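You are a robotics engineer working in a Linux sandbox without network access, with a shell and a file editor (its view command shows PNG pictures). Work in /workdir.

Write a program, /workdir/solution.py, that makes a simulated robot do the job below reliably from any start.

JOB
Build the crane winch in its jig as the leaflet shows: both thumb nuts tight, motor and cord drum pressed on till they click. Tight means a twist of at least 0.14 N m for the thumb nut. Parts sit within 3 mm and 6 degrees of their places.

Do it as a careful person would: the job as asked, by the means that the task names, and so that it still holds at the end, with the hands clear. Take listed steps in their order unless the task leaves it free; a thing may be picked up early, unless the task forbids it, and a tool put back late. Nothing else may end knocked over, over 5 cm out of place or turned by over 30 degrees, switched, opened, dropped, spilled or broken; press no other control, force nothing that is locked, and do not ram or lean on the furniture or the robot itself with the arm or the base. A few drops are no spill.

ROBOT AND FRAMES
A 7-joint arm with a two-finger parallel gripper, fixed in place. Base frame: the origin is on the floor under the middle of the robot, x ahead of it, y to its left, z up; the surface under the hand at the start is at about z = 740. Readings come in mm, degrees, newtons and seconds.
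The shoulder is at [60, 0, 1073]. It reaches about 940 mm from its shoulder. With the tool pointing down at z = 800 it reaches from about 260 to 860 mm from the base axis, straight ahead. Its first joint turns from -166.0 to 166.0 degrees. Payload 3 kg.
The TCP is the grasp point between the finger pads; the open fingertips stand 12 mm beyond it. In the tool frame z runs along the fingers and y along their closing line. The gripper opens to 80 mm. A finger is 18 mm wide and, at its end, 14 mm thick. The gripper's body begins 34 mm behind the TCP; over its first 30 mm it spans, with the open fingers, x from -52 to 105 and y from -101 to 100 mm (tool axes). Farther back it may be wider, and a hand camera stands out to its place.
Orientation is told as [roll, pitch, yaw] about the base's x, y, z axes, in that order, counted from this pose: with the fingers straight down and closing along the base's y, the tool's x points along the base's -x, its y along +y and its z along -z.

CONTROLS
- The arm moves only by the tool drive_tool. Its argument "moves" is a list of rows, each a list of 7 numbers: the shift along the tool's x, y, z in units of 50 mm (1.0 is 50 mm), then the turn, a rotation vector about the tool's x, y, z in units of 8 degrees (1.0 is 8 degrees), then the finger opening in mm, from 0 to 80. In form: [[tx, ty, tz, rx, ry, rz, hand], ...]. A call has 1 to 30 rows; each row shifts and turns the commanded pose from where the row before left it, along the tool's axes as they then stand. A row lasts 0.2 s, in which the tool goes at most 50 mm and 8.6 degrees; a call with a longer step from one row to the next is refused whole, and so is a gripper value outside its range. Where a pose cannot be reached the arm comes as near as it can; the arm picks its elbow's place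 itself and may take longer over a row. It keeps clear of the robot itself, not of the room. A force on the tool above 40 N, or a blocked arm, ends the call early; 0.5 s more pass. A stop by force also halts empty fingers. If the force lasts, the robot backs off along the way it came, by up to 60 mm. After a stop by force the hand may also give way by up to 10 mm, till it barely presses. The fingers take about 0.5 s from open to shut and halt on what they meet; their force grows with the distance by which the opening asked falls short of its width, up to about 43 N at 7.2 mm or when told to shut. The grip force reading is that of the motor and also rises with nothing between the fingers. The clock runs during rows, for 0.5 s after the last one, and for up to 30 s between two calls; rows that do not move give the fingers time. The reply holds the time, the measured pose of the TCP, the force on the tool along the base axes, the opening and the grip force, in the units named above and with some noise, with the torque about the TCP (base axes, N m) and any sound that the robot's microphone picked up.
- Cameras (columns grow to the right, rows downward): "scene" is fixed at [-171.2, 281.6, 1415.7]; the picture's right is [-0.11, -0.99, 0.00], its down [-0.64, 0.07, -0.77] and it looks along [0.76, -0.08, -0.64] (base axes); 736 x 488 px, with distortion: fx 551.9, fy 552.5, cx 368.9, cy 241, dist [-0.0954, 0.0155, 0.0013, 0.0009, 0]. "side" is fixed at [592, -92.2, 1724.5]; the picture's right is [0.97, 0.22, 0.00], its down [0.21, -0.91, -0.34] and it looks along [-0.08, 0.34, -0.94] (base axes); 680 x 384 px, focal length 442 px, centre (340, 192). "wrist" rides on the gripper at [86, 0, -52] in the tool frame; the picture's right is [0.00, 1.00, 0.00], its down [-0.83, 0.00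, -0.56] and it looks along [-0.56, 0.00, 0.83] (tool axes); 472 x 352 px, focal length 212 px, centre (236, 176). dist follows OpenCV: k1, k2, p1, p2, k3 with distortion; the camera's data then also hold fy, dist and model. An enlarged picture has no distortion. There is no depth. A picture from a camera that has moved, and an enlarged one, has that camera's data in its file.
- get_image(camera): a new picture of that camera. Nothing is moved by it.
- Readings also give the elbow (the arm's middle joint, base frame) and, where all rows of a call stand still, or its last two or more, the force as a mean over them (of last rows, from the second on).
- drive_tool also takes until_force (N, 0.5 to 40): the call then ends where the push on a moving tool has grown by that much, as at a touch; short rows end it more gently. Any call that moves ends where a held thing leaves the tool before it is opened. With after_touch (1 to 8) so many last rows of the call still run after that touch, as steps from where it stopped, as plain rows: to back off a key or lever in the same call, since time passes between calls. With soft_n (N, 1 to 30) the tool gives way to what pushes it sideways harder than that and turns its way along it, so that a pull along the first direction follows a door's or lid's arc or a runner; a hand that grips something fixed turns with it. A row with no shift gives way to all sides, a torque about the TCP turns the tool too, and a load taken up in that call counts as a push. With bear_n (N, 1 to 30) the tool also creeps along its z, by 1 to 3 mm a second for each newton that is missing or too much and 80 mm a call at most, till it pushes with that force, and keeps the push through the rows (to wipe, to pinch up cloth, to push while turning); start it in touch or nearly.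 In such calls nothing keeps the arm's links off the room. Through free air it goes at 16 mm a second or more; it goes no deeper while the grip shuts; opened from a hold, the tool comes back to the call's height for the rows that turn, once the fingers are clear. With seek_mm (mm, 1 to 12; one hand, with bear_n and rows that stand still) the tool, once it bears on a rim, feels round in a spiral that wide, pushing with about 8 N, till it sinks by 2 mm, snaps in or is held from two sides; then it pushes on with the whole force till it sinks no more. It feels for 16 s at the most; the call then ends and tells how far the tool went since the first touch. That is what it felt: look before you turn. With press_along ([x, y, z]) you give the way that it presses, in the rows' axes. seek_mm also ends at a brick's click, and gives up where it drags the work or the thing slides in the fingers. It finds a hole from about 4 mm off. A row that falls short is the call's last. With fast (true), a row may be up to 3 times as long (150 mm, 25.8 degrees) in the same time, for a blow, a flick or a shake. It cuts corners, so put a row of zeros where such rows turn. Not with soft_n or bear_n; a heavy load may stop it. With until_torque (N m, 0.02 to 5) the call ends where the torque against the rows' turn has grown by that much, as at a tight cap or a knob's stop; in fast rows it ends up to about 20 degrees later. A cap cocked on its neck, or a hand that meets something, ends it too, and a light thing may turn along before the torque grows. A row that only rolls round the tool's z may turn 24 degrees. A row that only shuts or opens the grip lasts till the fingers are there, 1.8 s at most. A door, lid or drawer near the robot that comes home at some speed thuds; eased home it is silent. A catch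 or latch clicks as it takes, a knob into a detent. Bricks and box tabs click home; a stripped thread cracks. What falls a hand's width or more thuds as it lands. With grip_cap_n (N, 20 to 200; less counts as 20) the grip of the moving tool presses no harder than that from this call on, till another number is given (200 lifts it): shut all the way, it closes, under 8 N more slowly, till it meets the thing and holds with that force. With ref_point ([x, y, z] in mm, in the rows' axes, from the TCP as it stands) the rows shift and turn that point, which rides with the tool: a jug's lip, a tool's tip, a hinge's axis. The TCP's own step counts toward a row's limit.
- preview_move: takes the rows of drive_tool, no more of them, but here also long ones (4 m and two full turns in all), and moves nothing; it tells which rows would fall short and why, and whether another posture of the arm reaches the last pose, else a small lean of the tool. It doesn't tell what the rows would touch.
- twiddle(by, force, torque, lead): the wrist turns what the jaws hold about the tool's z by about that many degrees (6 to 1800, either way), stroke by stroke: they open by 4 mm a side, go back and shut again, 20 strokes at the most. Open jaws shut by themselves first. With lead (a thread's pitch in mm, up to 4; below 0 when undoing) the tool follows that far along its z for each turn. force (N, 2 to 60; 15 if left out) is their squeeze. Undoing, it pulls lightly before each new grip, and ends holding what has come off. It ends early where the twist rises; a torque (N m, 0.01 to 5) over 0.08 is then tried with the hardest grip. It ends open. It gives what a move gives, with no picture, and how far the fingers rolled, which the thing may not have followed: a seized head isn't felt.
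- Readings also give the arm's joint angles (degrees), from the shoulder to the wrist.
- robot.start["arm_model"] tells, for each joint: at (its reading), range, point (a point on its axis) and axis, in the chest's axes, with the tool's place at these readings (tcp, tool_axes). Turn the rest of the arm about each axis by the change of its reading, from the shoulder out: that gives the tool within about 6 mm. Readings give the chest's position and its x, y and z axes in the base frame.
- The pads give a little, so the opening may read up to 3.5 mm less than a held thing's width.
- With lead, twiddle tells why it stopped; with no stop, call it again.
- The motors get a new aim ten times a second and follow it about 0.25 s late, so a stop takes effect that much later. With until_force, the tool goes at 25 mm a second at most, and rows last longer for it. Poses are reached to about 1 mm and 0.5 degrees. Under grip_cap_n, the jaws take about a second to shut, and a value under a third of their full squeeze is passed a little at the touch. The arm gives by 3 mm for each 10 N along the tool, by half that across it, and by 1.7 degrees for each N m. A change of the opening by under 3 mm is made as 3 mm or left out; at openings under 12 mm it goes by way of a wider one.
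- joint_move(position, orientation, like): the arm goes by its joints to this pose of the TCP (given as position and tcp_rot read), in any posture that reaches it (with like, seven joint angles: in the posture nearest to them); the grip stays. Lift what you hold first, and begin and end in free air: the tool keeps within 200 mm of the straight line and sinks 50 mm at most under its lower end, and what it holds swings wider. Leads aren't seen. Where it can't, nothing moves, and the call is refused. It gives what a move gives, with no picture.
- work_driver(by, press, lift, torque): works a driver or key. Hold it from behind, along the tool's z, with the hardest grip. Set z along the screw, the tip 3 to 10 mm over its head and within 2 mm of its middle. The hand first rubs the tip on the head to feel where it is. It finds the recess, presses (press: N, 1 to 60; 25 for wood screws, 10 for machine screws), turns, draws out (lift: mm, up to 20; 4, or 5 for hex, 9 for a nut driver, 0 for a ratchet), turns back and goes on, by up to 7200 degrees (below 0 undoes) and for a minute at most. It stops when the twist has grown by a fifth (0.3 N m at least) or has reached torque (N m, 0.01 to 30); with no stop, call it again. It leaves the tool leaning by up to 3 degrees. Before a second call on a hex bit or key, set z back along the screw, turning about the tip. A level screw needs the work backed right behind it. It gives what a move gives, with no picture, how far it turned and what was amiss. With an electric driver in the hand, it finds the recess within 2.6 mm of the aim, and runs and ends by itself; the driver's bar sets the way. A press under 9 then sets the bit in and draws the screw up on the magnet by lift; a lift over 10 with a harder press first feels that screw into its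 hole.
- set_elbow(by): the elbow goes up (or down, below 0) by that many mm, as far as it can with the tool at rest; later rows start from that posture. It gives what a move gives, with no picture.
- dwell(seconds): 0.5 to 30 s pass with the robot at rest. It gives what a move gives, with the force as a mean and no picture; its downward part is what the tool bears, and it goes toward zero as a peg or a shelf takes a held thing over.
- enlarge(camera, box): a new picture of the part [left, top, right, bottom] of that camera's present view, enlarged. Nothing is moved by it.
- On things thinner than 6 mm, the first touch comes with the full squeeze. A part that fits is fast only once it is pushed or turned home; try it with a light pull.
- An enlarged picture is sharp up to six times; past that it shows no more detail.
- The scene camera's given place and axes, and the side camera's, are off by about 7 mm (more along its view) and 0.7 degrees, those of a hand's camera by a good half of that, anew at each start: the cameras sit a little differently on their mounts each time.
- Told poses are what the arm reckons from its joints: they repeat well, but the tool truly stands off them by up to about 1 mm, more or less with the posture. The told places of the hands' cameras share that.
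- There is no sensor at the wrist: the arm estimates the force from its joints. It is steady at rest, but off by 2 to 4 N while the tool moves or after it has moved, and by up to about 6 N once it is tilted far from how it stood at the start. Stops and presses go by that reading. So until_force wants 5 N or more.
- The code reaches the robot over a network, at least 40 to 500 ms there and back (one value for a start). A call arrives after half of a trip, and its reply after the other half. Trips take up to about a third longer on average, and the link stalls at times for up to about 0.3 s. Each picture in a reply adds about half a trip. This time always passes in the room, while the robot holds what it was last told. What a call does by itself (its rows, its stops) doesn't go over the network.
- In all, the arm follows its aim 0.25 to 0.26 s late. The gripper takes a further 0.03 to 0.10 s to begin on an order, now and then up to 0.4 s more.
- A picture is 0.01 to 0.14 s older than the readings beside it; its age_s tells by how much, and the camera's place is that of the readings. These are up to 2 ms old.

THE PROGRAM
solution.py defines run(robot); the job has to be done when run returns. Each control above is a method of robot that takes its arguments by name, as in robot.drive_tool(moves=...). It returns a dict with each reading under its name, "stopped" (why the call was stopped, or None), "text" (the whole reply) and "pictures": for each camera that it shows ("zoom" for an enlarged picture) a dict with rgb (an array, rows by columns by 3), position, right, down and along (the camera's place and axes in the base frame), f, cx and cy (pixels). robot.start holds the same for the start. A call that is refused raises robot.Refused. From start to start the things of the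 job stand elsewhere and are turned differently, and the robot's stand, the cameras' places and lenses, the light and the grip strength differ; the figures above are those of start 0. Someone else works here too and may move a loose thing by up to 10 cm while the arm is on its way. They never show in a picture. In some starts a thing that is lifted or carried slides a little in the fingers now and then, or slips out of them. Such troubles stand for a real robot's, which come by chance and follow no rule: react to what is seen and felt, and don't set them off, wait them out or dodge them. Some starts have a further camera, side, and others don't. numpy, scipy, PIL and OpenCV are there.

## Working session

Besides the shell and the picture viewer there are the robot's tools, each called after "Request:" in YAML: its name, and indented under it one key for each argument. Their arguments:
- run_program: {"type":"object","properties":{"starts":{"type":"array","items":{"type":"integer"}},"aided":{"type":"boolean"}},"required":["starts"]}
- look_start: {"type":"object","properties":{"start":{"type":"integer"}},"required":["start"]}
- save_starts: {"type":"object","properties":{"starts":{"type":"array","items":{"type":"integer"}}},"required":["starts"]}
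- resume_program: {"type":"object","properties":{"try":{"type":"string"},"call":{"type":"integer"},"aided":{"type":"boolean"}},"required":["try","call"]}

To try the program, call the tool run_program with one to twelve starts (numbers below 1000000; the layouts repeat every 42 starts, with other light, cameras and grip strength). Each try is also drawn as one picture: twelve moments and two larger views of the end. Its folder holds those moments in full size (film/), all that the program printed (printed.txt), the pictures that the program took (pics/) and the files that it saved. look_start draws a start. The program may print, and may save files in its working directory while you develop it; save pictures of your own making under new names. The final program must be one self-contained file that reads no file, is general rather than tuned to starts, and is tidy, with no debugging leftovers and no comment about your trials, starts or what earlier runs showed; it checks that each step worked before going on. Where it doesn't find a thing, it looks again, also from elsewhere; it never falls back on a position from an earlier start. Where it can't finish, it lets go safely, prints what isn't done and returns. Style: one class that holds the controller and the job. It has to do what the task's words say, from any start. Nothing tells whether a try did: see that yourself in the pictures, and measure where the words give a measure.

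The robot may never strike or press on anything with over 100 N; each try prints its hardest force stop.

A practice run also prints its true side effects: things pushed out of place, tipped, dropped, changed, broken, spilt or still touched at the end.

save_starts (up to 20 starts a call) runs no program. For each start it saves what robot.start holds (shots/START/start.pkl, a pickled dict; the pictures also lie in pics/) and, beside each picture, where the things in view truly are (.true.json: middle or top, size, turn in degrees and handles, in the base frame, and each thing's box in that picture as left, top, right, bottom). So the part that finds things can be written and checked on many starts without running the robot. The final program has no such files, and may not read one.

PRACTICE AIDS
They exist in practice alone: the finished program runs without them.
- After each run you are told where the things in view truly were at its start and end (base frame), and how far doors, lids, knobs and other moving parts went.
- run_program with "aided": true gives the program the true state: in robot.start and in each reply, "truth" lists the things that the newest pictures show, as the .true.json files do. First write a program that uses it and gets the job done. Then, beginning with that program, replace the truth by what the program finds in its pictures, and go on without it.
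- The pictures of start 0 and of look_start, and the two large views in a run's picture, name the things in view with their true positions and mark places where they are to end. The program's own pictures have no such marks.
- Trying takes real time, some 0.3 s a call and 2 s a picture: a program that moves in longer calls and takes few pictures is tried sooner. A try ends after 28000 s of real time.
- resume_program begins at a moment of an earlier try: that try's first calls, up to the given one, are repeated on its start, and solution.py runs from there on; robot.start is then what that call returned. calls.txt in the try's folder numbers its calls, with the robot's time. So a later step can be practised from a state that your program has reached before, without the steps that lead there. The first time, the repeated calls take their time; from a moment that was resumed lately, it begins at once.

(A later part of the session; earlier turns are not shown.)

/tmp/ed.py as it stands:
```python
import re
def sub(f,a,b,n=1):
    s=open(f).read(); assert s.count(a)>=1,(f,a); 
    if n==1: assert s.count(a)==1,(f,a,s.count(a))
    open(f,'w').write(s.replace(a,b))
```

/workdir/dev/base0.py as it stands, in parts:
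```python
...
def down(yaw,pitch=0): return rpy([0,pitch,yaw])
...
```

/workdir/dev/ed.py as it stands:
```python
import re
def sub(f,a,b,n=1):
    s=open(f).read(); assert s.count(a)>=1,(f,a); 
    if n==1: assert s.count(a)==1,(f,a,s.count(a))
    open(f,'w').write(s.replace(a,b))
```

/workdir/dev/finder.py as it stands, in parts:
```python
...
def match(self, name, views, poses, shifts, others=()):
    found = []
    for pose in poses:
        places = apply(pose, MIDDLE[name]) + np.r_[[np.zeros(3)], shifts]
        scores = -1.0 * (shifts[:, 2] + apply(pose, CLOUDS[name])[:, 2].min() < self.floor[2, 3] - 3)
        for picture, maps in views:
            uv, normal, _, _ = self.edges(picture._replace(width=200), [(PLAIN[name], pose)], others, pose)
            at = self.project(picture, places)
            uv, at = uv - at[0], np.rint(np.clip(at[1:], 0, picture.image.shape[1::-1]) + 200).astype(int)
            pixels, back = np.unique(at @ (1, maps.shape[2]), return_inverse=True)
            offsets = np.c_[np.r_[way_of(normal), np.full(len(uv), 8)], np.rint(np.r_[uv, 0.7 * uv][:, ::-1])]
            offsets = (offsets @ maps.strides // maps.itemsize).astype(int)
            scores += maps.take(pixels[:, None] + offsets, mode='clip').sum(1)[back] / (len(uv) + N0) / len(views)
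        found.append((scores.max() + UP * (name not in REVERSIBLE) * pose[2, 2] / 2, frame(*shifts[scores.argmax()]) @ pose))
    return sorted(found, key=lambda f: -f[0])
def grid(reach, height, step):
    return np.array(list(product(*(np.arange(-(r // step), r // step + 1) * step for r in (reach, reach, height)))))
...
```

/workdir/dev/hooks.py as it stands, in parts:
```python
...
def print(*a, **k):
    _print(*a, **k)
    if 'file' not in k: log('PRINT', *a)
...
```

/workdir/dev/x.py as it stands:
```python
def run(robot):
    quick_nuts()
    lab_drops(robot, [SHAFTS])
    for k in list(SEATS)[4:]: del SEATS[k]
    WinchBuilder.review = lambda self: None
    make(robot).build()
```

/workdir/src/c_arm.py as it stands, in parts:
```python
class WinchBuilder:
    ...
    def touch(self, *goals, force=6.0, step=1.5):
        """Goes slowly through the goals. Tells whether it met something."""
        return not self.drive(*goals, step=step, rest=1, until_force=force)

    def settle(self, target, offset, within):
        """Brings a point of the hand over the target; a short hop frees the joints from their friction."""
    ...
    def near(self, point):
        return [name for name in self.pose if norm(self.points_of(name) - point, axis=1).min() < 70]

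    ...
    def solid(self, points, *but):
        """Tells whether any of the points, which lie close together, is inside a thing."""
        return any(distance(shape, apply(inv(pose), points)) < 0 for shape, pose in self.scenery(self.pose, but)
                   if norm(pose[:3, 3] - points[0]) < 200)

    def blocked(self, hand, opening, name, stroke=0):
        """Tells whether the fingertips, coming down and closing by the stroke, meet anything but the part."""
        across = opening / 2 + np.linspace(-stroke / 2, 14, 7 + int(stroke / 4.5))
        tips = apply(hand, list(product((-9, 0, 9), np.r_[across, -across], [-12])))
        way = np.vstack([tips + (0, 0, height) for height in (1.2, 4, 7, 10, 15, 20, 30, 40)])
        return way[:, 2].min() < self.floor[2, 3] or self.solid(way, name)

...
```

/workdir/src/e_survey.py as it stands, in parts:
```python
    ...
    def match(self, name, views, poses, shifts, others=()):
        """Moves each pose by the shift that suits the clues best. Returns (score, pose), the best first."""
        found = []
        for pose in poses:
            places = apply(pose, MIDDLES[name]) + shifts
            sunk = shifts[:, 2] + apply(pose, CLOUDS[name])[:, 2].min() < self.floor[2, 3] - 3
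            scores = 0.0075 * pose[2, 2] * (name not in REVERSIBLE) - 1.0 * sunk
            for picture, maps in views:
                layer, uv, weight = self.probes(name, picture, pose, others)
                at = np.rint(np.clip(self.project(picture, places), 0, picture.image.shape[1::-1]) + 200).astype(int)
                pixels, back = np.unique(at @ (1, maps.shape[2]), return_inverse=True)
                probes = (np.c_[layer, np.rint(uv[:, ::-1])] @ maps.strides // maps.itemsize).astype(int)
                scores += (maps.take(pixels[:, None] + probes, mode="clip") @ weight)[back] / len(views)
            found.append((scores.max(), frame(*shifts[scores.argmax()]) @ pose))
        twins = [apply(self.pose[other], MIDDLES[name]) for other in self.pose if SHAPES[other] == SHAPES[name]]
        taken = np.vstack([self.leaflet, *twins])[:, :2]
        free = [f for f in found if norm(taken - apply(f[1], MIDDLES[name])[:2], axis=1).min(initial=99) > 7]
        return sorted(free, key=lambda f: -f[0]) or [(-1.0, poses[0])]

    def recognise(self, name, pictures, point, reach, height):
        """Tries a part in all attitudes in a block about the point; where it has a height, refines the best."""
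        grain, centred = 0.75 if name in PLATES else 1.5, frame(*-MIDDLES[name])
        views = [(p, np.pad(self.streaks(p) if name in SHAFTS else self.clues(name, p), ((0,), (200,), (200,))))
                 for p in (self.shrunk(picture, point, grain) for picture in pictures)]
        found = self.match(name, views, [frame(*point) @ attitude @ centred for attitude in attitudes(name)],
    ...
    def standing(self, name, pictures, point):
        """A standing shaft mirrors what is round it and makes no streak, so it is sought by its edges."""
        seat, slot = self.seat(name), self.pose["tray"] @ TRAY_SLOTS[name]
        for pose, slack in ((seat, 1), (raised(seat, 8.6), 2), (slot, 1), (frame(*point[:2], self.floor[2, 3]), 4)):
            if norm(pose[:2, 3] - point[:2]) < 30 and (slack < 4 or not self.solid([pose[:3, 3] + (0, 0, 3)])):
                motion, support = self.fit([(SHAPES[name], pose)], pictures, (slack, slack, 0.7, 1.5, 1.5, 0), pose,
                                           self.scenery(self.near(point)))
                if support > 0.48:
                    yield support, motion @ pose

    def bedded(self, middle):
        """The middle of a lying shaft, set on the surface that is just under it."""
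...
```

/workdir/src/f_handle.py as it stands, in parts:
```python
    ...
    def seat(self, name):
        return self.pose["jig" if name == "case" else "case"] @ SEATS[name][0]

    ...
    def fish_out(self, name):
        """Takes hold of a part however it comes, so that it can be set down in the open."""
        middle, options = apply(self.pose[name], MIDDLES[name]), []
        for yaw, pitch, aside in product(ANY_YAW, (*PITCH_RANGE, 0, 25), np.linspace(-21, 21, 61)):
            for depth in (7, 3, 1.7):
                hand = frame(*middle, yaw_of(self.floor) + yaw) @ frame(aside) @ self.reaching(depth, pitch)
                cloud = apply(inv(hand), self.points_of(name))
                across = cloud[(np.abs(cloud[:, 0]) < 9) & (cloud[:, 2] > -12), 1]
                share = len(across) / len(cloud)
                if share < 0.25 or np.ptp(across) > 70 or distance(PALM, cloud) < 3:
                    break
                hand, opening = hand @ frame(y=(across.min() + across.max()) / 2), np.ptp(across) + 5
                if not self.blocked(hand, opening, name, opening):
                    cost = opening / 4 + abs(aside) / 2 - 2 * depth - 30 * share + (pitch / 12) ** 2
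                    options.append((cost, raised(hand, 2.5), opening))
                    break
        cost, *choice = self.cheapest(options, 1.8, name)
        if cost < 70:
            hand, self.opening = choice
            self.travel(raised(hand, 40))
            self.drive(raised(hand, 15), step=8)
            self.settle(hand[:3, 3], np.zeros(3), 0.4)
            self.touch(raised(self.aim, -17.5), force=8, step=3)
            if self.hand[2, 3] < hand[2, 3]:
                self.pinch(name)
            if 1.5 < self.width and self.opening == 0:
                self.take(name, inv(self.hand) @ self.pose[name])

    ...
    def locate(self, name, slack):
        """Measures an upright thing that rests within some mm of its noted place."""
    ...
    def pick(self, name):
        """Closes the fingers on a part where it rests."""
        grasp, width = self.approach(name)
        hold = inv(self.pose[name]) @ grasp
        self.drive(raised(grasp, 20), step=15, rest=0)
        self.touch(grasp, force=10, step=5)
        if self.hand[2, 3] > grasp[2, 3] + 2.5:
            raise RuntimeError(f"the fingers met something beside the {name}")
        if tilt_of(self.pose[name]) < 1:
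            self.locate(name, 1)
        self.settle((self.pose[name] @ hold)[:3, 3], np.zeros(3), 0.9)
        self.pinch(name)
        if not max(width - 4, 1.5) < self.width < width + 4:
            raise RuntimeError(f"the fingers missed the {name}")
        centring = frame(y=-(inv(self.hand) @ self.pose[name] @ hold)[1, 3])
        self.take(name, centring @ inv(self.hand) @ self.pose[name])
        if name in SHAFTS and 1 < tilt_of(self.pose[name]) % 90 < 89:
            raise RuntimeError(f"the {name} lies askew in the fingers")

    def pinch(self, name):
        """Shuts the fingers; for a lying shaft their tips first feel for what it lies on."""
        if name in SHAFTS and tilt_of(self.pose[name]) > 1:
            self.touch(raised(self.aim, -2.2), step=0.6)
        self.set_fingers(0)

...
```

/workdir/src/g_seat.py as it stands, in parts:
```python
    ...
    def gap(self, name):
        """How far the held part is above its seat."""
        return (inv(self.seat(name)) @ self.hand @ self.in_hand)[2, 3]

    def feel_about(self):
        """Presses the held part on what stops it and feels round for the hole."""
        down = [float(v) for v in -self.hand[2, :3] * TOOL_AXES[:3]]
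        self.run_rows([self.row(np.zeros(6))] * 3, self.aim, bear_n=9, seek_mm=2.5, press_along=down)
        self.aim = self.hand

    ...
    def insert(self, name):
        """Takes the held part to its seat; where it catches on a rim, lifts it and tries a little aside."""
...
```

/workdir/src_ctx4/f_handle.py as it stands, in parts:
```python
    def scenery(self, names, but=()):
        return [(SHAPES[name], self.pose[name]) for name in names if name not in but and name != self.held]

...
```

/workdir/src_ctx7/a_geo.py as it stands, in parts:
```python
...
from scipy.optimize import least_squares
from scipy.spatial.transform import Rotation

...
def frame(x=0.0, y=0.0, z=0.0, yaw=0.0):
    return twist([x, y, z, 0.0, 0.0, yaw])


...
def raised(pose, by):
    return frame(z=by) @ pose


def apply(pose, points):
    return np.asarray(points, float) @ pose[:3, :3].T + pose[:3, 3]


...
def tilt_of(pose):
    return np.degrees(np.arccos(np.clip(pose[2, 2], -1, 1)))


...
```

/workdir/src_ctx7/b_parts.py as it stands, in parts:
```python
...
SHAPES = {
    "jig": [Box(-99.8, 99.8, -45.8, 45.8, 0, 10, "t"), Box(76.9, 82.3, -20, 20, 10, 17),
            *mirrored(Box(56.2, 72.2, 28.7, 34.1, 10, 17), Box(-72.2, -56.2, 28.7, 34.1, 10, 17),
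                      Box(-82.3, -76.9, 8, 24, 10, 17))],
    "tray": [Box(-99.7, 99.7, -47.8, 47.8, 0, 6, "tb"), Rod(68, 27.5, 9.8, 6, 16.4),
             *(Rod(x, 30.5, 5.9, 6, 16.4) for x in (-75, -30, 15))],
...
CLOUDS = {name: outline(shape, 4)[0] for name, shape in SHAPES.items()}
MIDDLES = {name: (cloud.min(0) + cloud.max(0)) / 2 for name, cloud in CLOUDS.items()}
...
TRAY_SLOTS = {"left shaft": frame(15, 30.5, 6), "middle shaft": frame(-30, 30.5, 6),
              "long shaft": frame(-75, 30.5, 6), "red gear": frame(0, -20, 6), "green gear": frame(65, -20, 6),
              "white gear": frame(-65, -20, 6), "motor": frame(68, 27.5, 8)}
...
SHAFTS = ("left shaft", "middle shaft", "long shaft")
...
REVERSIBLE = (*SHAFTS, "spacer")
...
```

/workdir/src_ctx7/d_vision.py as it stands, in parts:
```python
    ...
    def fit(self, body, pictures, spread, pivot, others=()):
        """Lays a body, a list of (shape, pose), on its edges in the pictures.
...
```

```bash
cd /workdir && cat > dev/p1.py <<'EOF'
import sys; sys.path.insert(0,'dev')
from ed import sub
sub('src/a_geo.py','from scipy.spatial.transform import Rotation','from scipy.spatial import KDTree\nfrom scipy.spatial.transform import Rotation')
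sub('src/e_survey.py','''        found = []
        for pose in poses:
            places = apply(pose, MIDDLES[name]) + shifts
            sunk = shifts[:, 2] + apply(pose, CLOUDS[name])[:, 2].min() < self.floor[2, 3] - 3
            scores = 0.0075 * pose[2, 2] * (name not in REVERSIBLE) - 1.0 * sunk
''','''        twins = [apply(self.pose[other], MIDDLES[name]) for other in self.pose if SHAPES[other] == SHAPES[name]]
        occupants, occupied, found = KDTree(np.vstack([self.leaflet, *twins])[:, :2]), {}, []
        for pose in poses:
            places = apply(pose, MIDDLES[name]) + shifts
            key = tuple(places[0].round(1))
            if key not in occupied:
                occupied[key] = occupants.query(places[:, :2])[0] < 7
            sunk = shifts[:, 2] + apply(pose, CLOUDS[name])[:, 2].min() < self.floor[2, 3] - 3
            scores = 0.0075 * pose[2, 2] * (name not in REVERSIBLE) - 1.0 * (sunk | occupied[key])
''')
sub('src/e_survey.py','''        twins = [apply(self.pose[other], MIDDLES[name]) for other in self.pose if SHAPES[other] == SHAPES[name]]
        taken = np.vstack([self.leaflet, *twins])[:, :2]
        free = [f for f in found if norm(taken - apply(f[1], MIDDLES[name])[:2], axis=1).min(initial=99) > 7]
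        return sorted(free, key=lambda f: -f[0]) or [(-1.0, poses[0])]
''','''        return sorted(found, key=lambda f: -f[0])
''')
sub('src/e_survey.py','''        seat, slot = self.seat(name), self.pose["tray"] @ TRAY_SLOTS[name]
        for pose, slack in ((seat, 1), (raised(seat, 8.6), 2), (slot, 1), (frame(*point[:2], self.floor[2, 3]), 4)):
            if norm(pose[:2, 3] - point[:2]) < 30 and (slack < 4 or not self.solid([pose[:3, 3] + (0, 0, 3)])):
                motion, support = self.fit([(SHAPES[name], pose)], pictures, (slack, slack, 0.7, 1.5, 1.5, 0), pose,
                                           self.scenery(self.near(point)))
''','''        seat, slot = self.seat(name), self.pose["tray"] @ TRAY_SLOTS[name]
        stands = [(seat, 1, pictures), (raised(seat, 8.6), 2, pictures), (slot, 1, pictures)]
        if not self.solid([np.r_[point[:2], self.floor[2, 3] + 3]]):
            stands.append((frame(*point[:2], self.floor[2, 3]), 4, [p._replace(image=2 * p.image) for p in pictures]))
        for pose, slack, views in stands:
            if norm(pose[:2, 3] - point[:2]) < 30:
                motion, support = self.fit([(SHAPES[name], pose)], views, (slack, slack, 0.7, 1.5, 1.5, 0), pose,
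                                           self.scenery(self.near(point)))
''')
sub('src/f_handle.py','''        if name in SHAFTS and tilt_of(self.pose[name]) > 1:
            self.touch(raised(self.aim, -2.2), step=0.6)
''','''        deeper = raised(self.aim, -2.2)
        if name in SHAFTS and tilt_of(self.pose[name]) > 1 and self.blocked(deeper, self.opening, name):
            self.touch(deeper, step=0.6)
''')
sub('src/f_handle.py','''            self.touch(raised(self.aim, -17.5), force=8, step=3)
            if self.hand[2, 3] < hand[2, 3]:
                self.pinch(name)
''','''            if self.reach_down(name, raised(self.aim, -17.5)):
                self.pinch(name)
''')
sub('src/f_handle.py','''        self.touch(grasp, force=10, step=5)
        if self.hand[2, 3] > grasp[2, 3] + 2.5:
            raise RuntimeError(f"the fingers met something beside the {name}")
''','''        if not self.reach_down(name, grasp):
            raise RuntimeError(f"the fingers met something beside the {name}")
''')
sub('src/f_handle.py','''    def pinch(self, name):''','''    def reach_down(self, name, grasp):
        """Lowers the open fingers, feeling their way where a shaft lies in a gap. Tells whether they got down."""
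        self.touch(grasp, force=10, step=4)
        if self.hand[2, 3] > grasp[2, 3] + 2.5 and name in SHAFTS and tilt_of(self.pose[name]) > 1:
            self.feel_about()
        return self.hand[2, 3] < grasp[2, 3] + 2.5

    def pinch(self, name):''')
sub('src/g_seat.py','"""Presses the held part on what stops it and feels round for the hole."""','"""Presses on what has stopped the hand and feels round for the way down."""')
EOF
python dev/p1.py && python - <<'EOF'
from scipy.spatial import KDTree
import numpy as np
try:
    print(KDTree(np.zeros((0,2))).query(np.zeros((3,2))))
except Exception as e: print('ERR',e)
EOF
dev/mk.sh dev/x.py
```

```text
(array([inf, inf, inf]), array([0, 0, 0]))
```

```bash
cd /workdir && python - <<'EOF'
import sys; sys.path.insert(0,'dev')
from ed import sub
sub('src/f_handle.py','''            self.locate(name, 1)
        self.settle((self.pose[name] @ hold)[:3, 3], np.zeros(3), 0.9)
''','''            self.locate(name, 1)
            self.settle((self.pose[name] @ hold)[:3, 3], np.zeros(3), 0.9)
''')
EOF
dev/mk.sh dev/x.py
```

```text
(no output)
```

Request:
run_program:
  starts: [1,5,53,57,4,7,9,12]
  aided: true

```text
start 1: the program ran to its end; ended at 196 s after 116 calls; force stops 0; side effects: none; picture: runs/037_start1/film.png
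truly, at the start (base frame, mm): winch case middle [623.0, 72.0, 763.0], turned 4.0 degrees; long shaft middle [516.0, -389.0, 775.0], turned 82.0 degrees; red gear middle [456.0, -456.0, 756.0], turned 82.0 degrees; green gear middle [446.0, -520.0, 756.0], turned 82.0 degrees; white gear middle [465.0, -392.0, 756.0], turned 82.0 degrees; bridge plate middle [445.0, 153.0, 746.0], turned -105.0 degrees; spacer middle [290.0, 12.0, 744.0], turned 18.0 degrees; thumb nut middle [519.0, -46.0, 747.0], turned -49.0 degrees; thumb nut middle [310.0, -136.0, 747.0], turned -34.0 degrees; winch motor middle [492.0, -530.0, 766.0], turned -98.0 degrees; cord drum middle [330.0, -399.0, 752.0], turned -61.0 degrees; gear stand middle [475.0, -459.0, 749.0], turned -98.0 degrees; leaflet middle [719.0, -289.0, 873.0], turned -93.0 degrees
truly, at the end (base frame, mm): winch case middle [517.0, -175.0, 773.0], turned -90.0 degrees; long shaft middle [516.0, -211.0, 782.0], turned -52.0 degrees; short shaft middle [516.0, -185.0, 770.0], turned 104.0 degrees; short shaft middle [517.0, -160.0, 770.0], turned -179.0 degrees; red gear middle [455.0, -456.0, 756.0], turned 82.0 degrees; green gear middle [446.0, -521.0, 756.0], turned 82.0 degrees; white gear middle [464.0, -392.0, 756.0], turned 82.0 degrees; bridge plate middle [445.0, 153.0, 746.0], turned -105.0 degrees; spacer middle [290.0, 12.0, 744.0], turned 18.0 degrees; thumb nut middle [519.0, -46.0, 747.0], turned -49.0 degrees; thumb nut middle [310.0, -136.0, 747.0], turned -34.0 degrees; winch motor middle [492.0, -530.0, 766.0], turned -98.0 degrees; cord drum middle [330.0, -399.0, 752.0], turned -61.0 degrees; leaflet middle [719.0, -289.0, 873.0], turned -93.0 degrees; gear stand middle [475.0, -459.0,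 749.0], turned -98.0 degrees
Trying again: LAB dropped the long shaft at row 11 of 14.
The winch is built.

start 5: the program ran to its end; ended at 580 s after 193 calls; force stops 0; side effects: none; picture: runs/037_start5/film.png
truly, at the start (base frame, mm): winch case middle [434.0, 438.0, 763.0], turned 113.0 degrees; long shaft middle [721.0, 144.0, 775.0], turned 115.0 degrees; short shaft middle [741.0, 103.0, 763.0], turned 115.0 degrees; short shaft middle [760.0, 62.0, 763.0], turned 115.0 degrees; red gear middle [708.0, 55.0, 756.0], turned 115.0 degrees; green gear middle [736.0, -4.0, 756.0], turned 115.0 degrees; white gear middle [680.0, 113.0, 756.0], turned 115.0 degrees; bridge plate middle [354.0, 254.0, 746.0], turned -165.0 degrees; spacer middle [473.0, 171.0, 744.0], turned 44.0 degrees; thumb nut middle [453.0, 55.0, 747.0], turned -98.0 degrees; thumb nut middle [684.0, 319.0, 747.0], turned -137.0 degrees; winch motor middle [780.0, 13.0, 766.0], turned -65.0 degrees; cord drum middle [428.0, 132.0, 752.0], turned -159.0 degrees; leaflet middle [707.0, 484.0, 873.0], turned -42.0 degrees; centre column middle [189.0, 613.0, 801.0], turned -45.0 degrees; collar middle [125.0, 556.0, 744.0], turned 135.0 degrees
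truly, at the end (base frame, mm): winch case middle [561.0, 242.0, 773.0], turned -45.0 degrees; long shaft middle [721.0, 143.0, 775.0], turned 115.0 degrees; short shaft middle [610.0, 222.0, 755.0], turned 47.0 degrees; short shaft middle [550.0, 252.0, 770.0], turned -166.0 degrees; red gear middle [708.0, 54.0, 756.0], turned 115.0 degrees; green gear middle [736.0, -4.0, 756.0], turned 115.0 degrees; white gear middle [680.0, 113.0, 756.0], turned 115.0 degrees; bridge plate middle [354.0, 254.0, 746.0], turned -165.0 degrees; spacer middle [473.0, 171.0, 744.0], turned 44.0 degrees; thumb nut middle [453.0, 55.0, 747.0], turned -98.0 degrees; thumb nut middle [684.0, 319.0, 747.0], turned -137.0 degrees; winch motor middle [780.0, 13.0, 766.0], turned -65.0 degrees; cord drum middle [428.0, 132.0, 752.0], turned -159.0 degrees; leaflet middle [707.0, 484.0, 873.0], turned -42.0 degrees; gear stand middle [726.0, 63.0, 749.0], turned -65.0 degrees
Trying again: LAB dropped the middle shaft at row 8 of 15.
Trying again: the middle shaft lies where it cannot be gripped well.
Trying again: the middle shaft lies where it cannot be gripped well.
Trying again: the middle shaft lies where it cannot be gripped well.
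Trying again: the middle shaft lies where it cannot be gripped well.
Trying again: the middle shaft lies where it cannot be gripped well.
Trying again: the middle shaft lies where it cannot be gripped well.
Trying again: the middle shaft lies where it cannot be gripped well.
Trying again: the middle shaft lies where it cannot be gripped well.
Trying again: the middle shaft lies where it cannot be gripped well.
Trying again: the middle shaft lies where it cannot be gripped well.
Trying again: the middle shaft lies where it cannot be gripped well.
Trying again: the middle shaft lies where it cannot be gripped well.
Trying again: the middle shaft lies where it cannot be gripped well.
Trying again: the middle shaft lies where it cannot be gripped well.
Trying again: the middle shaft lies where it cannot be gripped well.
Stopped: no way was found to mount the middle shaft.
Not done: middle shaft, long shaft.

start 53: the program ran to its end; ended at 841 s after 271 calls; force stops 26, the hardest at 53 N; side effects: none; picture: runs/037_start53/film.png
truly, at the start (base frame, mm): winch case middle [538.0, 358.0, 763.0], turned -25.0 degrees; long shaft middle [796.0, 19.0, 775.0], turned 130.0 degrees; short shaft middle [825.0, -15.0, 763.0], turned 130.0 degrees; short shaft middle [855.0, -50.0, 763.0], turned 130.0 degrees; red gear middle [807.0, -70.0, 756.0], turned 130.0 degrees; green gear middle [849.0, -120.0, 756.0], turned 130.0 degrees; white gear middle [765.0, -21.0, 756.0], turned 130.0 degrees; bridge plate middle [505.0, 131.0, 746.0], turned -42.0 degrees; spacer middle [856.0, 62.0, 744.0], turned 109.0 degrees; thumb nut middle [458.0, 243.0, 747.0], turned 57.0 degrees; thumb nut middle [699.0, -96.0, 747.0], turned 61.0 degrees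; winch motor middle [887.0, -92.0, 766.0], turned -50.0 degrees; cord drum middle [817.0, 165.0, 752.0], turned -120.0 degrees
truly, at the end (base frame, mm): winch case middle [681.0, 70.0, 763.0], turned -53.0 degrees; long shaft middle [708.0, 30.0, 745.0], turned 170.0 degrees; short shaft middle [686.0, 63.0, 760.0], turned 139.0 degrees; short shaft middle [672.0, 82.0, 760.0], turned 139.0 degrees; red gear middle [806.0, -70.0, 756.0], turned 131.0 degrees; green gear middle [849.0, -119.0, 756.0], turned 131.0 degrees; white gear middle [764.0, -21.0, 756.0], turned 131.0 degrees; bridge plate middle [505.0, 131.0, 746.0], turned -42.0 degrees; spacer middle [856.0, 62.0, 744.0], turned 109.0 degrees; thumb nut middle [458.0, 243.0, 747.0], turned 57.0 degrees; thumb nut middle [699.0, -96.0, 747.0], turned 61.0 degrees; winch motor middle [886.0, -91.0, 766.0], turned -49.0 degrees; cord drum middle [817.0, 165.0, 752.0], turned -120.0 degrees; gear stand middle [822.0, -57.0, 749.0], turned -49.0 degrees; leaflet middle [930.0, 279.0, 873.0], turned -39.0 degrees
Trying again: the case slipped out of the fingers.
Trying again: LAB dropped the long shaft at row 10 of 17.
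Trying again: the long shaft lies where it cannot be gripped well.
Trying again: the long shaft lies where it cannot be gripped well.
Trying again: the fingers met something beside the long shaft.
Trying again: the fingers met something beside the long shaft.
Trying again: the fingers met something beside the long shaft.
Trying again: the fingers met something beside the long shaft.
Trying again: the fingers met something beside the long shaft.
Trying again: the fingers met something beside the long shaft.
Trying again: the fingers met something beside the long shaft.
Trying again: the fingers met something beside the long shaft.
Trying again: the fingers met something beside the long shaft.
Trying again: the fingers met something beside the long shaft.
Trying again: the fingers met something beside the long shaft.
Trying again: the fingers met something beside the long shaft.
Trying again: the fingers met something beside the long shaft.
Stopped: no way was found to mount the long shaft.
Not done: long shaft.

start 57: the program ran to its end; ended at 344 s after 165 calls; force stops 0; side effects: none; picture: runs/037_start57/film.png
truly, at the start (base frame, mm): winch case middle [511.0, 361.0, 763.0], turned 135.0 degrees; long shaft middle [826.0, 76.0, 775.0], turned 125.0 degrees; red gear middle [827.0, -15.0, 756.0], turned 125.0 degrees; green gear middle [865.0, -68.0, 756.0], turned 125.0 degrees; white gear middle [790.0, 39.0, 756.0], turned 125.0 degrees; bridge plate middle [476.0, 179.0, 746.0], turned 124.0 degrees; spacer middle [769.0, 259.0, 744.0], turned 91.0 degrees; thumb nut middle [559.0, 84.0, 747.0], turned 6.0 degrees; thumb nut middle [606.0, -34.0, 747.0], turned -110.0 degrees; winch motor middle [905.0, -44.0, 766.0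], turned -55.0 degrees; cord drum middle [713.0, -111.0, 752.0], turned -7.0 degrees
truly, at the end (base frame, mm): winch case middle [666.0, 207.0, 773.0], turned -45.0 degrees; long shaft middle [691.0, 182.0, 782.0], turned 165.0 degrees; short shaft middle [673.0, 201.0, 770.0], turned -16.0 degrees; short shaft middle [656.0, 218.0, 770.0], turned 150.0 degrees; red gear middle [828.0, -14.0, 756.0], turned 125.0 degrees; green gear middle [865.0, -67.0, 756.0], turned 125.0 degrees; white gear middle [791.0, 40.0, 756.0], turned 125.0 degrees; bridge plate middle [476.0, 179.0, 746.0], turned 124.0 degrees; spacer middle [769.0, 259.0, 744.0], turned 91.0 degrees; thumb nut middle [559.0, 84.0, 747.0], turned 6.0 degrees; thumb nut middle [606.0, -34.0, 747.0], turned -110.0 degrees; winch motor middle [905.0, -43.0, 766.0], turned -55.0 degrees; cord drum middle [713.0, -111.0, 752.0], turned -7.0 degrees; gear stand middle [844.0, -2.0, 749.0], turned -55.0 degrees; leaflet middle [761.0, 472.0, 873.0], turned -48.0 degrees
Trying again: LAB dropped the middle shaft at row 3 of 16.
Trying again: the middle shaft has to be gripped anew.
Trying again: the middle shaft has to be gripped anew.
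The winch is built.

start 4: the program ran to its end; ended at 375 s after 186 calls; force stops 0; side effects: none; picture: runs/037_start4/film.png
truly, at the start (base frame, mm): winch case middle [658.0, 283.0, 763.0], turned 139.0 degrees; long shaft middle [739.0, 54.0, 775.0], turned 113.0 degrees; red gear middle [722.0, -35.0, 756.0], turned 113.0 degrees; green gear middle [747.0, -94.0, 756.0], turned 113.0 degrees; white gear middle [697.0, 25.0, 756.0], turned 113.0 degrees; bridge plate middle [424.0, 437.0, 746.0], turned -148.0 degrees; spacer middle [817.0, 115.0, 744.0], turned -101.0 degrees; thumb nut middle [452.0, 130.0, 747.0], turned -60.0 degrees; thumb nut middle [458.0, 310.0, 747.0], turned 60.0 degrees; winch motor middle [792.0, -79.0, 766.0], turned -67.0 degrees; cord drum middle [547.0, -3.0, 752.0], turned 100.0 degrees
truly, at the end (base frame, mm): winch case middle [595.0, 206.0, 773.0], turned -45.0 degrees; long shaft middle [620.0, 182.0, 782.0], turned 165.0 degrees; short shaft middle [602.0, 200.0, 770.0], turned -123.0 degrees; short shaft middle [585.0, 217.0, 770.0], turned -171.0 degrees; red gear middle [723.0, -34.0, 756.0], turned 113.0 degrees; green gear middle [748.0, -94.0, 756.0], turned 113.0 degrees; white gear middle [697.0, 26.0, 756.0], turned 113.0 degrees; bridge plate middle [424.0, 437.0, 746.0], turned -148.0 degrees; spacer middle [817.0, 115.0, 744.0], turned -101.0 degrees; thumb nut middle [452.0, 130.0, 747.0], turned -60.0 degrees; thumb nut middle [458.0, 310.0, 747.0], turned 60.0 degrees; winch motor middle [792.0, -78.0, 766.0], turned -67.0 degrees; cord drum middle [547.0, -3.0, 752.0], turned 100.0 degrees; gear stand middle [741.0, -26.0, 749.0], turned -67.0 degrees; leaflet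 middle [803.0, 393.0, 873.0], turned -50.0 degrees
Trying again: LAB dropped the middle shaft at row 14 of 16.
Trying again: the middle shaft lies where it cannot be gripped well.
Trying again: the middle shaft lies where it cannot be gripped well.
Trying again: the middle shaft has to be gripped anew.
The winch is built.

start 7: the program ran to its end; ended at 170 s after 101 calls; force stops 0; side effects: none; picture: runs/037_start7/film.png
truly, at the start (base frame, mm): winch case middle [85.0, 537.0, 763.0], turned -27.0 degrees; long shaft middle [493.0, 589.0, 775.0], turned -168.0 degrees; short shaft middle [537.0, 598.0, 763.0], turned -168.0 degrees; short shaft middle [581.0, 608.0, 763.0], turned -168.0 degrees; red gear middle [577.0, 556.0, 756.0], turned -168.0 degrees; green gear middle [641.0, 569.0, 756.0], turned -168.0 degrees; white gear middle [514.0, 542.0, 756.0], turned -168.0 degrees; bridge plate middle [91.0, 356.0, 746.0], turned 17.0 degrees; spacer middle [261.0, 286.0, 744.0], turned 25.0 degrees; thumb nut middle [397.0, 415.0, 747.0], turned -114.0 degrees; thumb nut middle [387.0, 294.0, 747.0], turned -129.0 degrees; winch motor middle [634.0, 616.0, 766.0], turned 12.0 degrees; cord drum middle [303.0, 378.0, 752.0], turned -99.0 degrees; centre column middle [-200.0, 517.0, 801.0], turned 0.0 degrees; top knob middle [-215.0, 362.0, 755.0], turned 0.0 degrees; collar middle [-205.0, 432.0, 744.0], turned 180.0 degrees
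truly, at the end (base frame, mm): winch case middle [325.0, 517.0, 773.0], turned 0.0 degrees; long shaft middle [360.0, 517.0, 782.0], turned -90.0 degrees; short shaft middle [334.0, 517.0, 770.0], turned -168.0 degrees; short shaft middle [310.0, 517.0, 770.0], turned -150.0 degrees; red gear middle [577.0, 556.0, 756.0], turned -168.0 degrees; green gear middle [641.0, 570.0, 756.0], turned -168.0 degrees; white gear middle [514.0, 542.0, 756.0], turned -168.0 degrees; bridge plate middle [91.0, 356.0, 746.0], turned 17.0 degrees; spacer middle [261.0, 286.0, 744.0], turned 25.0 degrees; thumb nut middle [397.0, 415.0, 747.0], turned -114.0 degrees; thumb nut middle [387.0, 294.0, 747.0], turned -129.0 degrees; winch motor middle [634.0, 616.0, 766.0], turned 12.0 degrees; cord drum middle [303.0, 378.0, 752.0], turned -99.0 degrees; gear stand middle [573.0, 575.0, 749.0], turned 12.0 degrees; leaflet middle [219.0, 773.0, 873.0], turned -1.0 degrees
Trying again: LAB dropped the middle shaft at row 13 of 15.
The winch is built.

start 9: the program ran to its end; ended at 283 s after 167 calls; force stops 0; side effects: none; picture: runs/037_start9/film.png
truly, at the start (base frame, mm): winch case middle [434.0, 432.0, 763.0], turned 93.0 degrees; long shaft middle [773.0, 137.0, 775.0], turned 107.0 degrees; red gear middle [747.0, 51.0, 756.0], turned 107.0 degrees; green gear middle [766.0, -12.0, 756.0], turned 107.0 degrees; white gear middle [728.0, 113.0, 756.0], turned 107.0 degrees; bridge plate middle [245.0, 366.0, 746.0], turned -155.0 degrees; spacer middle [601.0, 309.0, 744.0], turned 159.0 degrees; thumb nut middle [380.0, 238.0, 747.0], turned 137.0 degrees; thumb nut middle [454.0, 171.0, 747.0], turned 157.0 degrees; winch motor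 middle [812.0, -1.0, 766.0], turned -73.0 degrees; cord drum middle [671.0, 313.0, 752.0], turned 166.0 degrees
truly, at the end (base frame, mm): winch case middle [561.0, 242.0, 773.0], turned -45.0 degrees; long shaft middle [585.0, 217.0, 782.0], turned 120.0 degrees; short shaft middle [567.0, 235.0, 770.0], turned 150.0 degrees; short shaft middle [550.0, 252.0, 770.0], turned -74.0 degrees; red gear middle [748.0, 51.0, 756.0], turned 107.0 degrees; green gear middle [766.0, -11.0, 756.0], turned 107.0 degrees; white gear middle [729.0, 113.0, 756.0], turned 107.0 degrees; bridge plate middle [245.0, 366.0, 746.0], turned -155.0 degrees; spacer middle [601.0, 309.0, 744.0], turned 159.0 degrees; thumb nut middle [380.0, 238.0, 747.0], turned 137.0 degrees; thumb nut middle [454.0, 171.0, 747.0], turned 157.0 degrees; winch motor middle [812.0, -1.0, 766.0], turned -73.0 degrees; cord drum middle [671.0, 313.0, 752.0], turned 166.0 degrees; gear stand middle [767.0, 57.0, 749.0], turned -73.0 degrees; leaflet middle [719.0, 462.0, 873.0], turned -43.0 degrees
Trying again: LAB dropped the left shaft at row 7 of 19.
Trying again: the left shaft has to be gripped anew.
Trying again: the left shaft has to be gripped anew.
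The winch is built.

start 12: the program ran to its end; ended at 200 s after 114 calls; force stops 0; side effects: none; picture: runs/037_start12/film.png
truly, at the start (base frame, mm): winch case middle [23.0, 687.0, 763.0], turned 4.0 degrees; long shaft middle [343.0, 653.0, 775.0], turned 168.0 degrees; short shaft middle [387.0, 644.0, 763.0], turned 168.0 degrees; short shaft middle [431.0, 634.0, 763.0], turned 168.0 degrees; red gear middle [406.0, 589.0, 756.0], turned 168.0 degrees; green gear middle [470.0, 575.0, 756.0], turned 168.0 degrees; white gear middle [343.0, 602.0, 756.0], turned 168.0 degrees; bridge plate middle [-65.0, 425.0, 746.0], turned -94.0 degrees; spacer middle [217.0, 409.0, 744.0], turned 134.0 degrees; thumb nut middle [205.0, 708.0, 747.0], turned 122.0 degrees; thumb nut middle [261.0, 545.0, 747.0], turned 23.0 degrees; winch motor middle [483.0, 620.0, 766.0], turned -12.0 degrees; cord drum middle [343.0, 499.0, 752.0], turned 155.0 degrees; gear stand middle [410.0, 608.0, 749.0], turned -12.0 degrees
truly, at the end (base frame, mm): winch case middle [125.0, 567.0, 773.0], turned 0.0 degrees; long shaft middle [160.0, 567.0, 782.0], turned -180.0 degrees; short shaft middle [134.0, 567.0, 770.0], turned 168.0 degrees; short shaft middle [110.0, 567.0, 770.0], turned 120.0 degrees; red gear middle [406.0, 589.0, 756.0], turned 168.0 degrees; green gear middle [470.0, 575.0, 756.0], turned 168.0 degrees; white gear middle [343.0, 603.0, 756.0], turned 168.0 degrees; bridge plate middle [-65.0, 425.0, 746.0], turned -94.0 degrees; spacer middle [217.0, 409.0, 744.0], turned 134.0 degrees; thumb nut middle [205.0, 708.0, 747.0], turned 122.0 degrees; thumb nut middle [261.0, 545.0, 747.0], turned 23.0 degrees; winch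 motor middle [483.0, 620.0, 766.0], turned -12.0 degrees; cord drum middle [343.0, 499.0, 752.0], turned 155.0 degrees; gear stand middle [410.0, 608.0, 749.0], turned -12.0 degrees; leaflet middle [95.0, 851.0, 873.0], turned -2.0 degrees
Trying again: the case slipped out of the fingers.
Trying again: LAB dropped the middle shaft at row 13 of 15.
The winch is built.
```

```bash
cd /workdir && dev/sum.sh 037_start53 1500; dev/sum.sh 037_start5/ 10; grep -n -m60 'PRINT\|FOUND\|GRIP\|TRUE moved\|>> \|<< ' runs/037_start53/log.txt | cut -c1-200
```

```text
== 037_start53: 271 840.6 s dr | Not done: long shaft.
    grip28.1; STOP#35:row 7: LEFT; the case slipped out of the fingers.#35; comb case#37; FOUND case at [-4.9, 0.5, 32.0] tilt 0.0 yaw 0; LAB dropped the long shaft at row 10 of 17.#99; comb long shaft#101; FOUND long shaft at [41.8, 3.5, 15.2] tilt 90.0 yaw 149; the long shaft lies where it cannot be gripped well.#106; comb long shaft#108; FOUND long shaft at [41.3, 4.0, 15.2] tilt 90.0 yaw 150; seek(long shaft)#120; the long shaft lies where it cannot be gripped well.#122; put_down#122; comb long shaft#126; FOUND long shaft at [68.7, -148.1, 5.3] tilt 90.0 yaw -88; STOP#133:row 24: the force on the tool passed its limit at 40 N (the; STOP#134:row 2: the force on the tool passed its limit at 46 N (the ; seek(long shaft)#136; the fingers met something beside the long shaft.#136; comb long shaft#137; FOUND long shaft at [68.6, -142.5, 4.0] tilt 90.0 yaw -85; STOP#144:row 23: the force on the 
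== film:  | 
== pics:  | 
2:>> survey
21:>> take_stock
22:<< take_stock ['tray', 'case', 'bridge', 'drum', 'spacer', 'left nut', 'right nut'] 
23:<< survey  
25:>> mount case
26:>> pick case
35:<< pick case  
36:>> insert case
49:PRINT Trying again: the case slipped out of the fingers.
52:>> comb case
54:    TRUE moved winch case [-4.8, 0.5, 32.3] yaw 0.4 tilt 0
64:<< comb case  
65:   FOUND case at [-4.9, 0.5, 32.0] tilt 0.0 yaw 0
66:<< mount case  
68:>> mount left shaft
69:>> pick left shaft
77:<< pick left shaft  
78:>> insert left shaft
94:<< insert left shaft  gap 0.1
97:>> check_seat left shaft
98:    TRUE moved short shaft [-20.3, 0.4, 29.3] yaw -164.6 tilt 0
100:<< check_seat left shaft  
101:<< mount left shaft  
103:>> mount middle shaft
104:>> pick middle shaft
112:<< pick middle shaft  
113:>> insert middle shaft
132:<< insert middle shaft  gap -0.4
135:>> check_seat middle shaft
136:    TRUE moved short shaft [4.4, 1.3, 29.3] yaw -164.6 tilt 0
138:<< check_seat middle shaft  
139:<< mount middle shaft  
141:>> mount long shaft
142:>> pick long shaft
150:<< pick long shaft  
151:>> insert long shaft
154:PRINT Trying again: LAB dropped the long shaft at row 10 of 17.
157:>> comb long shaft
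159:    TRUE moved long shaft [41.9, 3.7, 14.3] yaw -118.6 tilt 90
165:<< comb long shaft  
166:   FOUND long shaft at [41.8, 3.5, 15.2] tilt 90.0 yaw 149
167:>> pick long shaft
169:>> fish_out long shaft at [41.8, 3.5, 15.2] tilt 90.0 yaw 149
170:<< fish_out None
171:PRINT Trying again: the long shaft lies where it cannot be gripped well.
173:>> comb long shaft
180:<< comb long shaft  
181:   FOUND long shaft at [41.3, 4.0, 15.2] tilt 90.0 yaw 150
182:>> pick long shaft
184:>> fish_out long shaft at [41.3, 4.0, 15.2] tilt 90.0 yaw 150
194:<< fish_out long shaft
195:PRINT Trying again: the long shaft lies where it cannot be gripped well.
196:>> put_down
201:>> comb long shaft
203:    TRUE moved winch case [30.7, -114.5, 22.3] yaw -41.6 tilt 0
204:    TRUE moved long shaft [69.1, -148.2, 4.3] yaw -177.6 tilt 90
205:    TRUE moved short shaft [37.1, -120.8, 19.3] yaw 149.4 tilt 0
206:    TRUE moved short shaft [19.3, -104.7, 19.3] yaw 149.4 tilt 0
211:<< comb long shaft  
212:   FOUND long shaft at [68.7, -148.1, 5.3] tilt 90.0 yaw -88tail: cannot open '/workdir/runs/037_start5/film//calls.txt' for reading: No such file or directory
cat: /workdir/runs/037_start5/film//printed.txt: No such file or directory
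Traceback (most recent call last):
  File "<stdin>", line 3, in <module>
FileNotFoundError: [Errno 2] No such file or directory: '/workdir/runs/037_start5/film/log.txt'
tail: cannot open '/workdir/runs/037_start5/pics//calls.txt' for reading: No such file or directory
cat: /workdir/runs/037_start5/pics//printed.txt: No such file or directory
Traceback (most recent call last):
  File "<stdin>", line 3, in <module>
FileNotFoundError: [Errno 2] No such file or directory: '/workdir/runs/037_start5/pics/log.txt'
```

View /workdir/runs/037_start53/film.png

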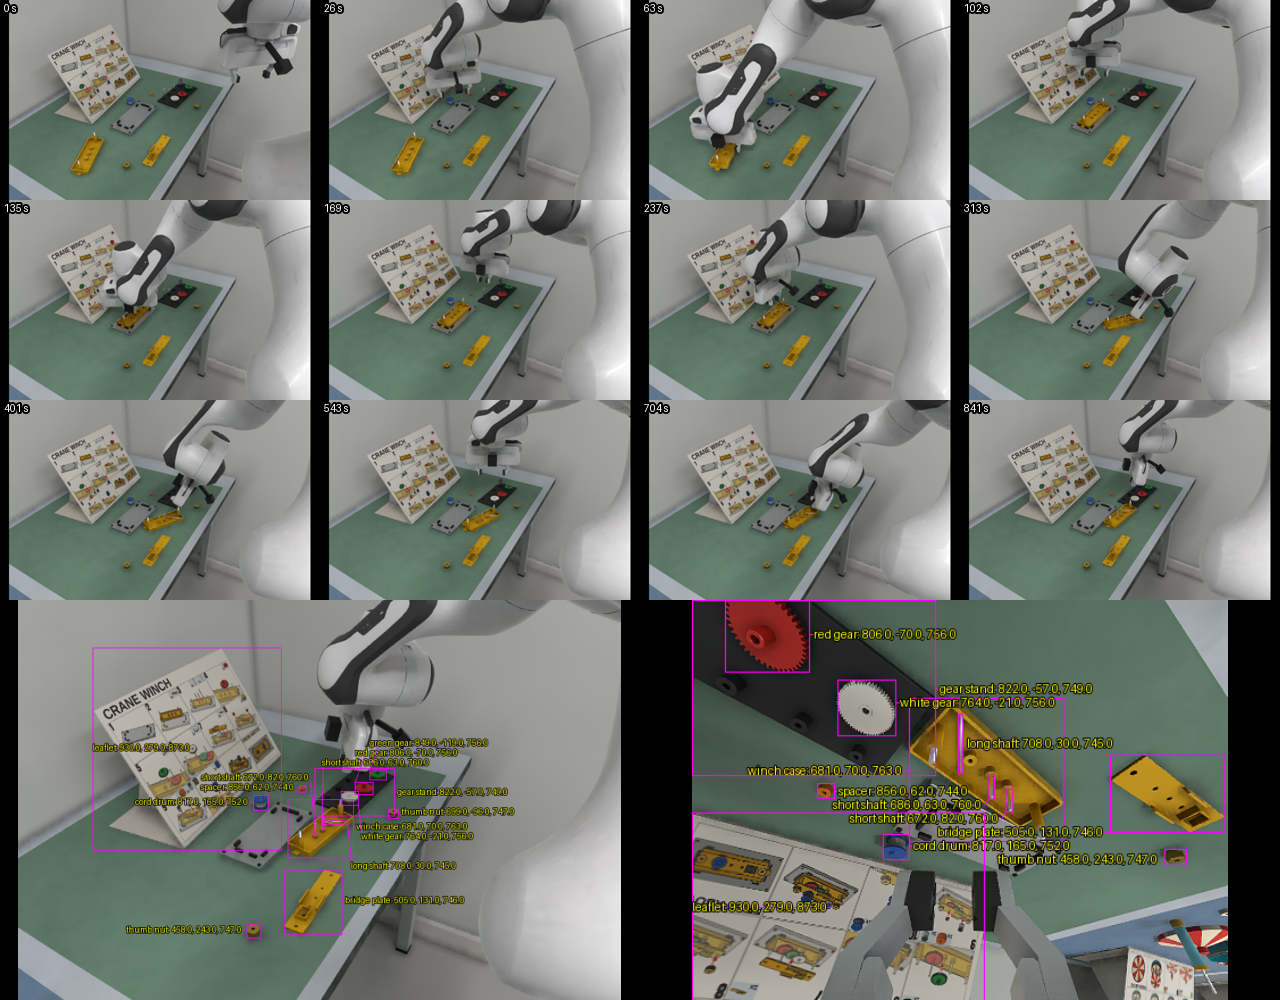

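```bash
cd /workdir && sed -n 182,202p runs/037_start53/log.txt | cut -c1-260; echo; grep -n 'PRINT\|FOUND\|GRIP\|TRUE moved\|fish' runs/037_start5/log.txt | cut -c1-200 | head -20
```

```text
>> pick long shaft
=== STATE grip114 after call 114
>> fish_out long shaft at [41.3, 4.0, 15.2] tilt 90.0 yaw 150
#115 t237 drive n21  p [27.09, 16.87, 65.8] [-0.1, 0.2, 90.1] F [0.6, 0.9, 0.0] T 0.1 w 26.7 g 0.0 j3/7 5.8 -27.7  
#116 t238 drive n6  p [27.29, 17.22, 41.8] [-0.1, 0.2, 90.1] F [1.1, 2.1, 0.4] T 0.11 w 26.7 g 0.0 j3/7 5.6 -27.6  
#117 t241 drive n7  p [26.52, 16.58, 41.7] [-0.1, 0.2, 90.1] F [-0.9, 0.9, 0.0] T 0.1 w 26.7 g 0.0 j3/7 5.6 -27.5  
#118 t243 drive n7  p [26.52, 16.72, 41.8] [-0.1, 0.2, 90.1] F [1.9, 1.2, 0.4] T 0.05 w 26.7 g 0.0 j3/7 5.6 -27.5  
#119 t244 drive n6 {'until_force': 10} p [26.94, 17.71, 34.8] [-0.1, 0.2, 90.1] F [0.5, 1.2, 0.9] T 0.09 w 26.7 g 0.0 j3/7 5.6 -27.5 stopped in row 4: the force on the tool changed by as much as was aske 
#120 t262 drive n3 {'bear_n': 9, 'seek_mm': 2.5, 'press_along': [-0.003490651415223732, 0.0017453177327606357, 0.9999923845803572]} p [25.11, 16.15, 24.5] [-0.2, 0.2, 91.1] F [0.8, -2.5, 9.6] T -0.05 w 26.0 g 0.1 j3/7 5.8 -28.0  {'the tool went since the first
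    TEXT mean force: [0.89, 1.09, 7.28] | torque: [-0.31, 0.06, -0.05] | the tool went since the first touch: [-2.3, 0.2, 0.0]
#121 t264 drive n5 {'until_force': 6.0} p [25.18, 16.08, 24.7] [-0.1, 0.2, 90.6] F [-1.3, 0.0, 1.9] T 0.0 w 26.9 g 0.6 j3/7 5.7 -27.6 stopped in row 5: the force on the tool changed by as much as was aske 
#122 t265 drive n3  p [28.78, 16.88, 25.1] [-0.4, 0.0, 90.9] F [6.9, -1.5, -0.9] T 0.13 w 11.8 g 27.5 j3/7 5.7 -28.0  
<< fish_out long shaft
PRINT Trying again: the long shaft lies where it cannot be gripped well.
>> put_down
#123 t268 drive n4  p [26.95, 15.45, 48.5] [-0.4, 0.3, 91.0] F [3.1, -2.2, -2.2] T 0.12 w 11.5 g 28.8 j3/7 5.9 -28.0  
#124 t271 drive n12  p [67.48, -131.14, 40.5] [0.4, 0.7, 45.2] F [0.9, 0.9, 1.4] T 0.02 w 8.8 g 28.6 j3/7 -2.4 0.2  
#125 t272 drive n3  p [68.25, -131.07, 39.5] [0.4, 0.7, 45.2] F [0.0, 1.3, -1.1] T 0.07 w 17.8 g 0.1 j3/7 -2.4 0.1  
#126 t274 drive n5  p [67.62, -131.28, 84.9] [0.4, 0.7, 45.2] F [-0.4, 2.1, -1.3] T 0.0 w 17.8 g 0.1 j3/7 -2.7 0.5  
>> comb long shaft
#127 t276 drive n7  p [28.19, -187.91, 175.1] [-0.1, 0.0, 45.2] F [1.4, 1.8, -1.5] T -0.03 w 80.0 g 0.1 j3/7 -3.9 1.1  

60:    TRUE moved winch case [-5.4, 0.0, 32.4] yaw 0.2 tilt 0
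99:    TRUE moved short shaft [-19.5, -0.0, 29.4] yaw -119.8 tilt 0
117:PRINT Trying again: LAB dropped the middle shaft at row 8 of 15.
122:    TRUE moved short shaft [34.1, 20.0, 14.4] yaw 101.2 tilt 90
133:   FOUND middle shaft at [34.0, 19.8, 15.3] tilt 90.0 yaw 11
136:>> fish_out middle shaft at [34.0, 19.8, 15.3] tilt 90.0 yaw 11
142:<< fish_out None
143:PRINT Trying again: the middle shaft lies where it cannot be gripped well.
148:    TRUE moved short shaft [44.0, 21.4, 14.4] yaw 92.2 tilt 90
153:   FOUND middle shaft at [44.3, 20.8, 15.4] tilt 90.0 yaw 1
156:>> fish_out middle shaft at [44.3, 20.8, 15.4] tilt 90.0 yaw 1
157:<< fish_out None
158:PRINT Trying again: the middle shaft lies where it cannot be gripped well.
169:   FOUND middle shaft at [44.3, 20.8, 15.4] tilt 90.0 yaw -179
172:>> fish_out middle shaft at [44.3, 20.8, 15.4] tilt 90.0 yaw -179
173:<< fish_out None
174:PRINT Trying again: the middle shaft lies where it cannot be gripped well.
182:   FOUND middle shaft at [43.9, 21.3, 15.1] tilt 90.0 yaw -177
185:>> fish_out middle shaft at [43.9, 21.3, 15.1] tilt 90.0 yaw -177
186:<< fish_out None
```

```bash
cd /workdir && python - <<'EOF'
import sys; sys.path.insert(0,'dev')
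from ed import sub
sub('src/f_handle.py','''            if 1.5 < self.width and self.opening == 0:
''','''            # A shaft that does not turn flat between the pads is wedged, and would take the case along.
            if self.opening == 0 and self.width > 1.5 and not (name in SHAFTS and 7 < self.width < 30):
''')
EOF
dev/mk.sh dev/whole.py; rm -rf src_ctx9; cp -r src src_ctx9
```

```text
(no output)
```

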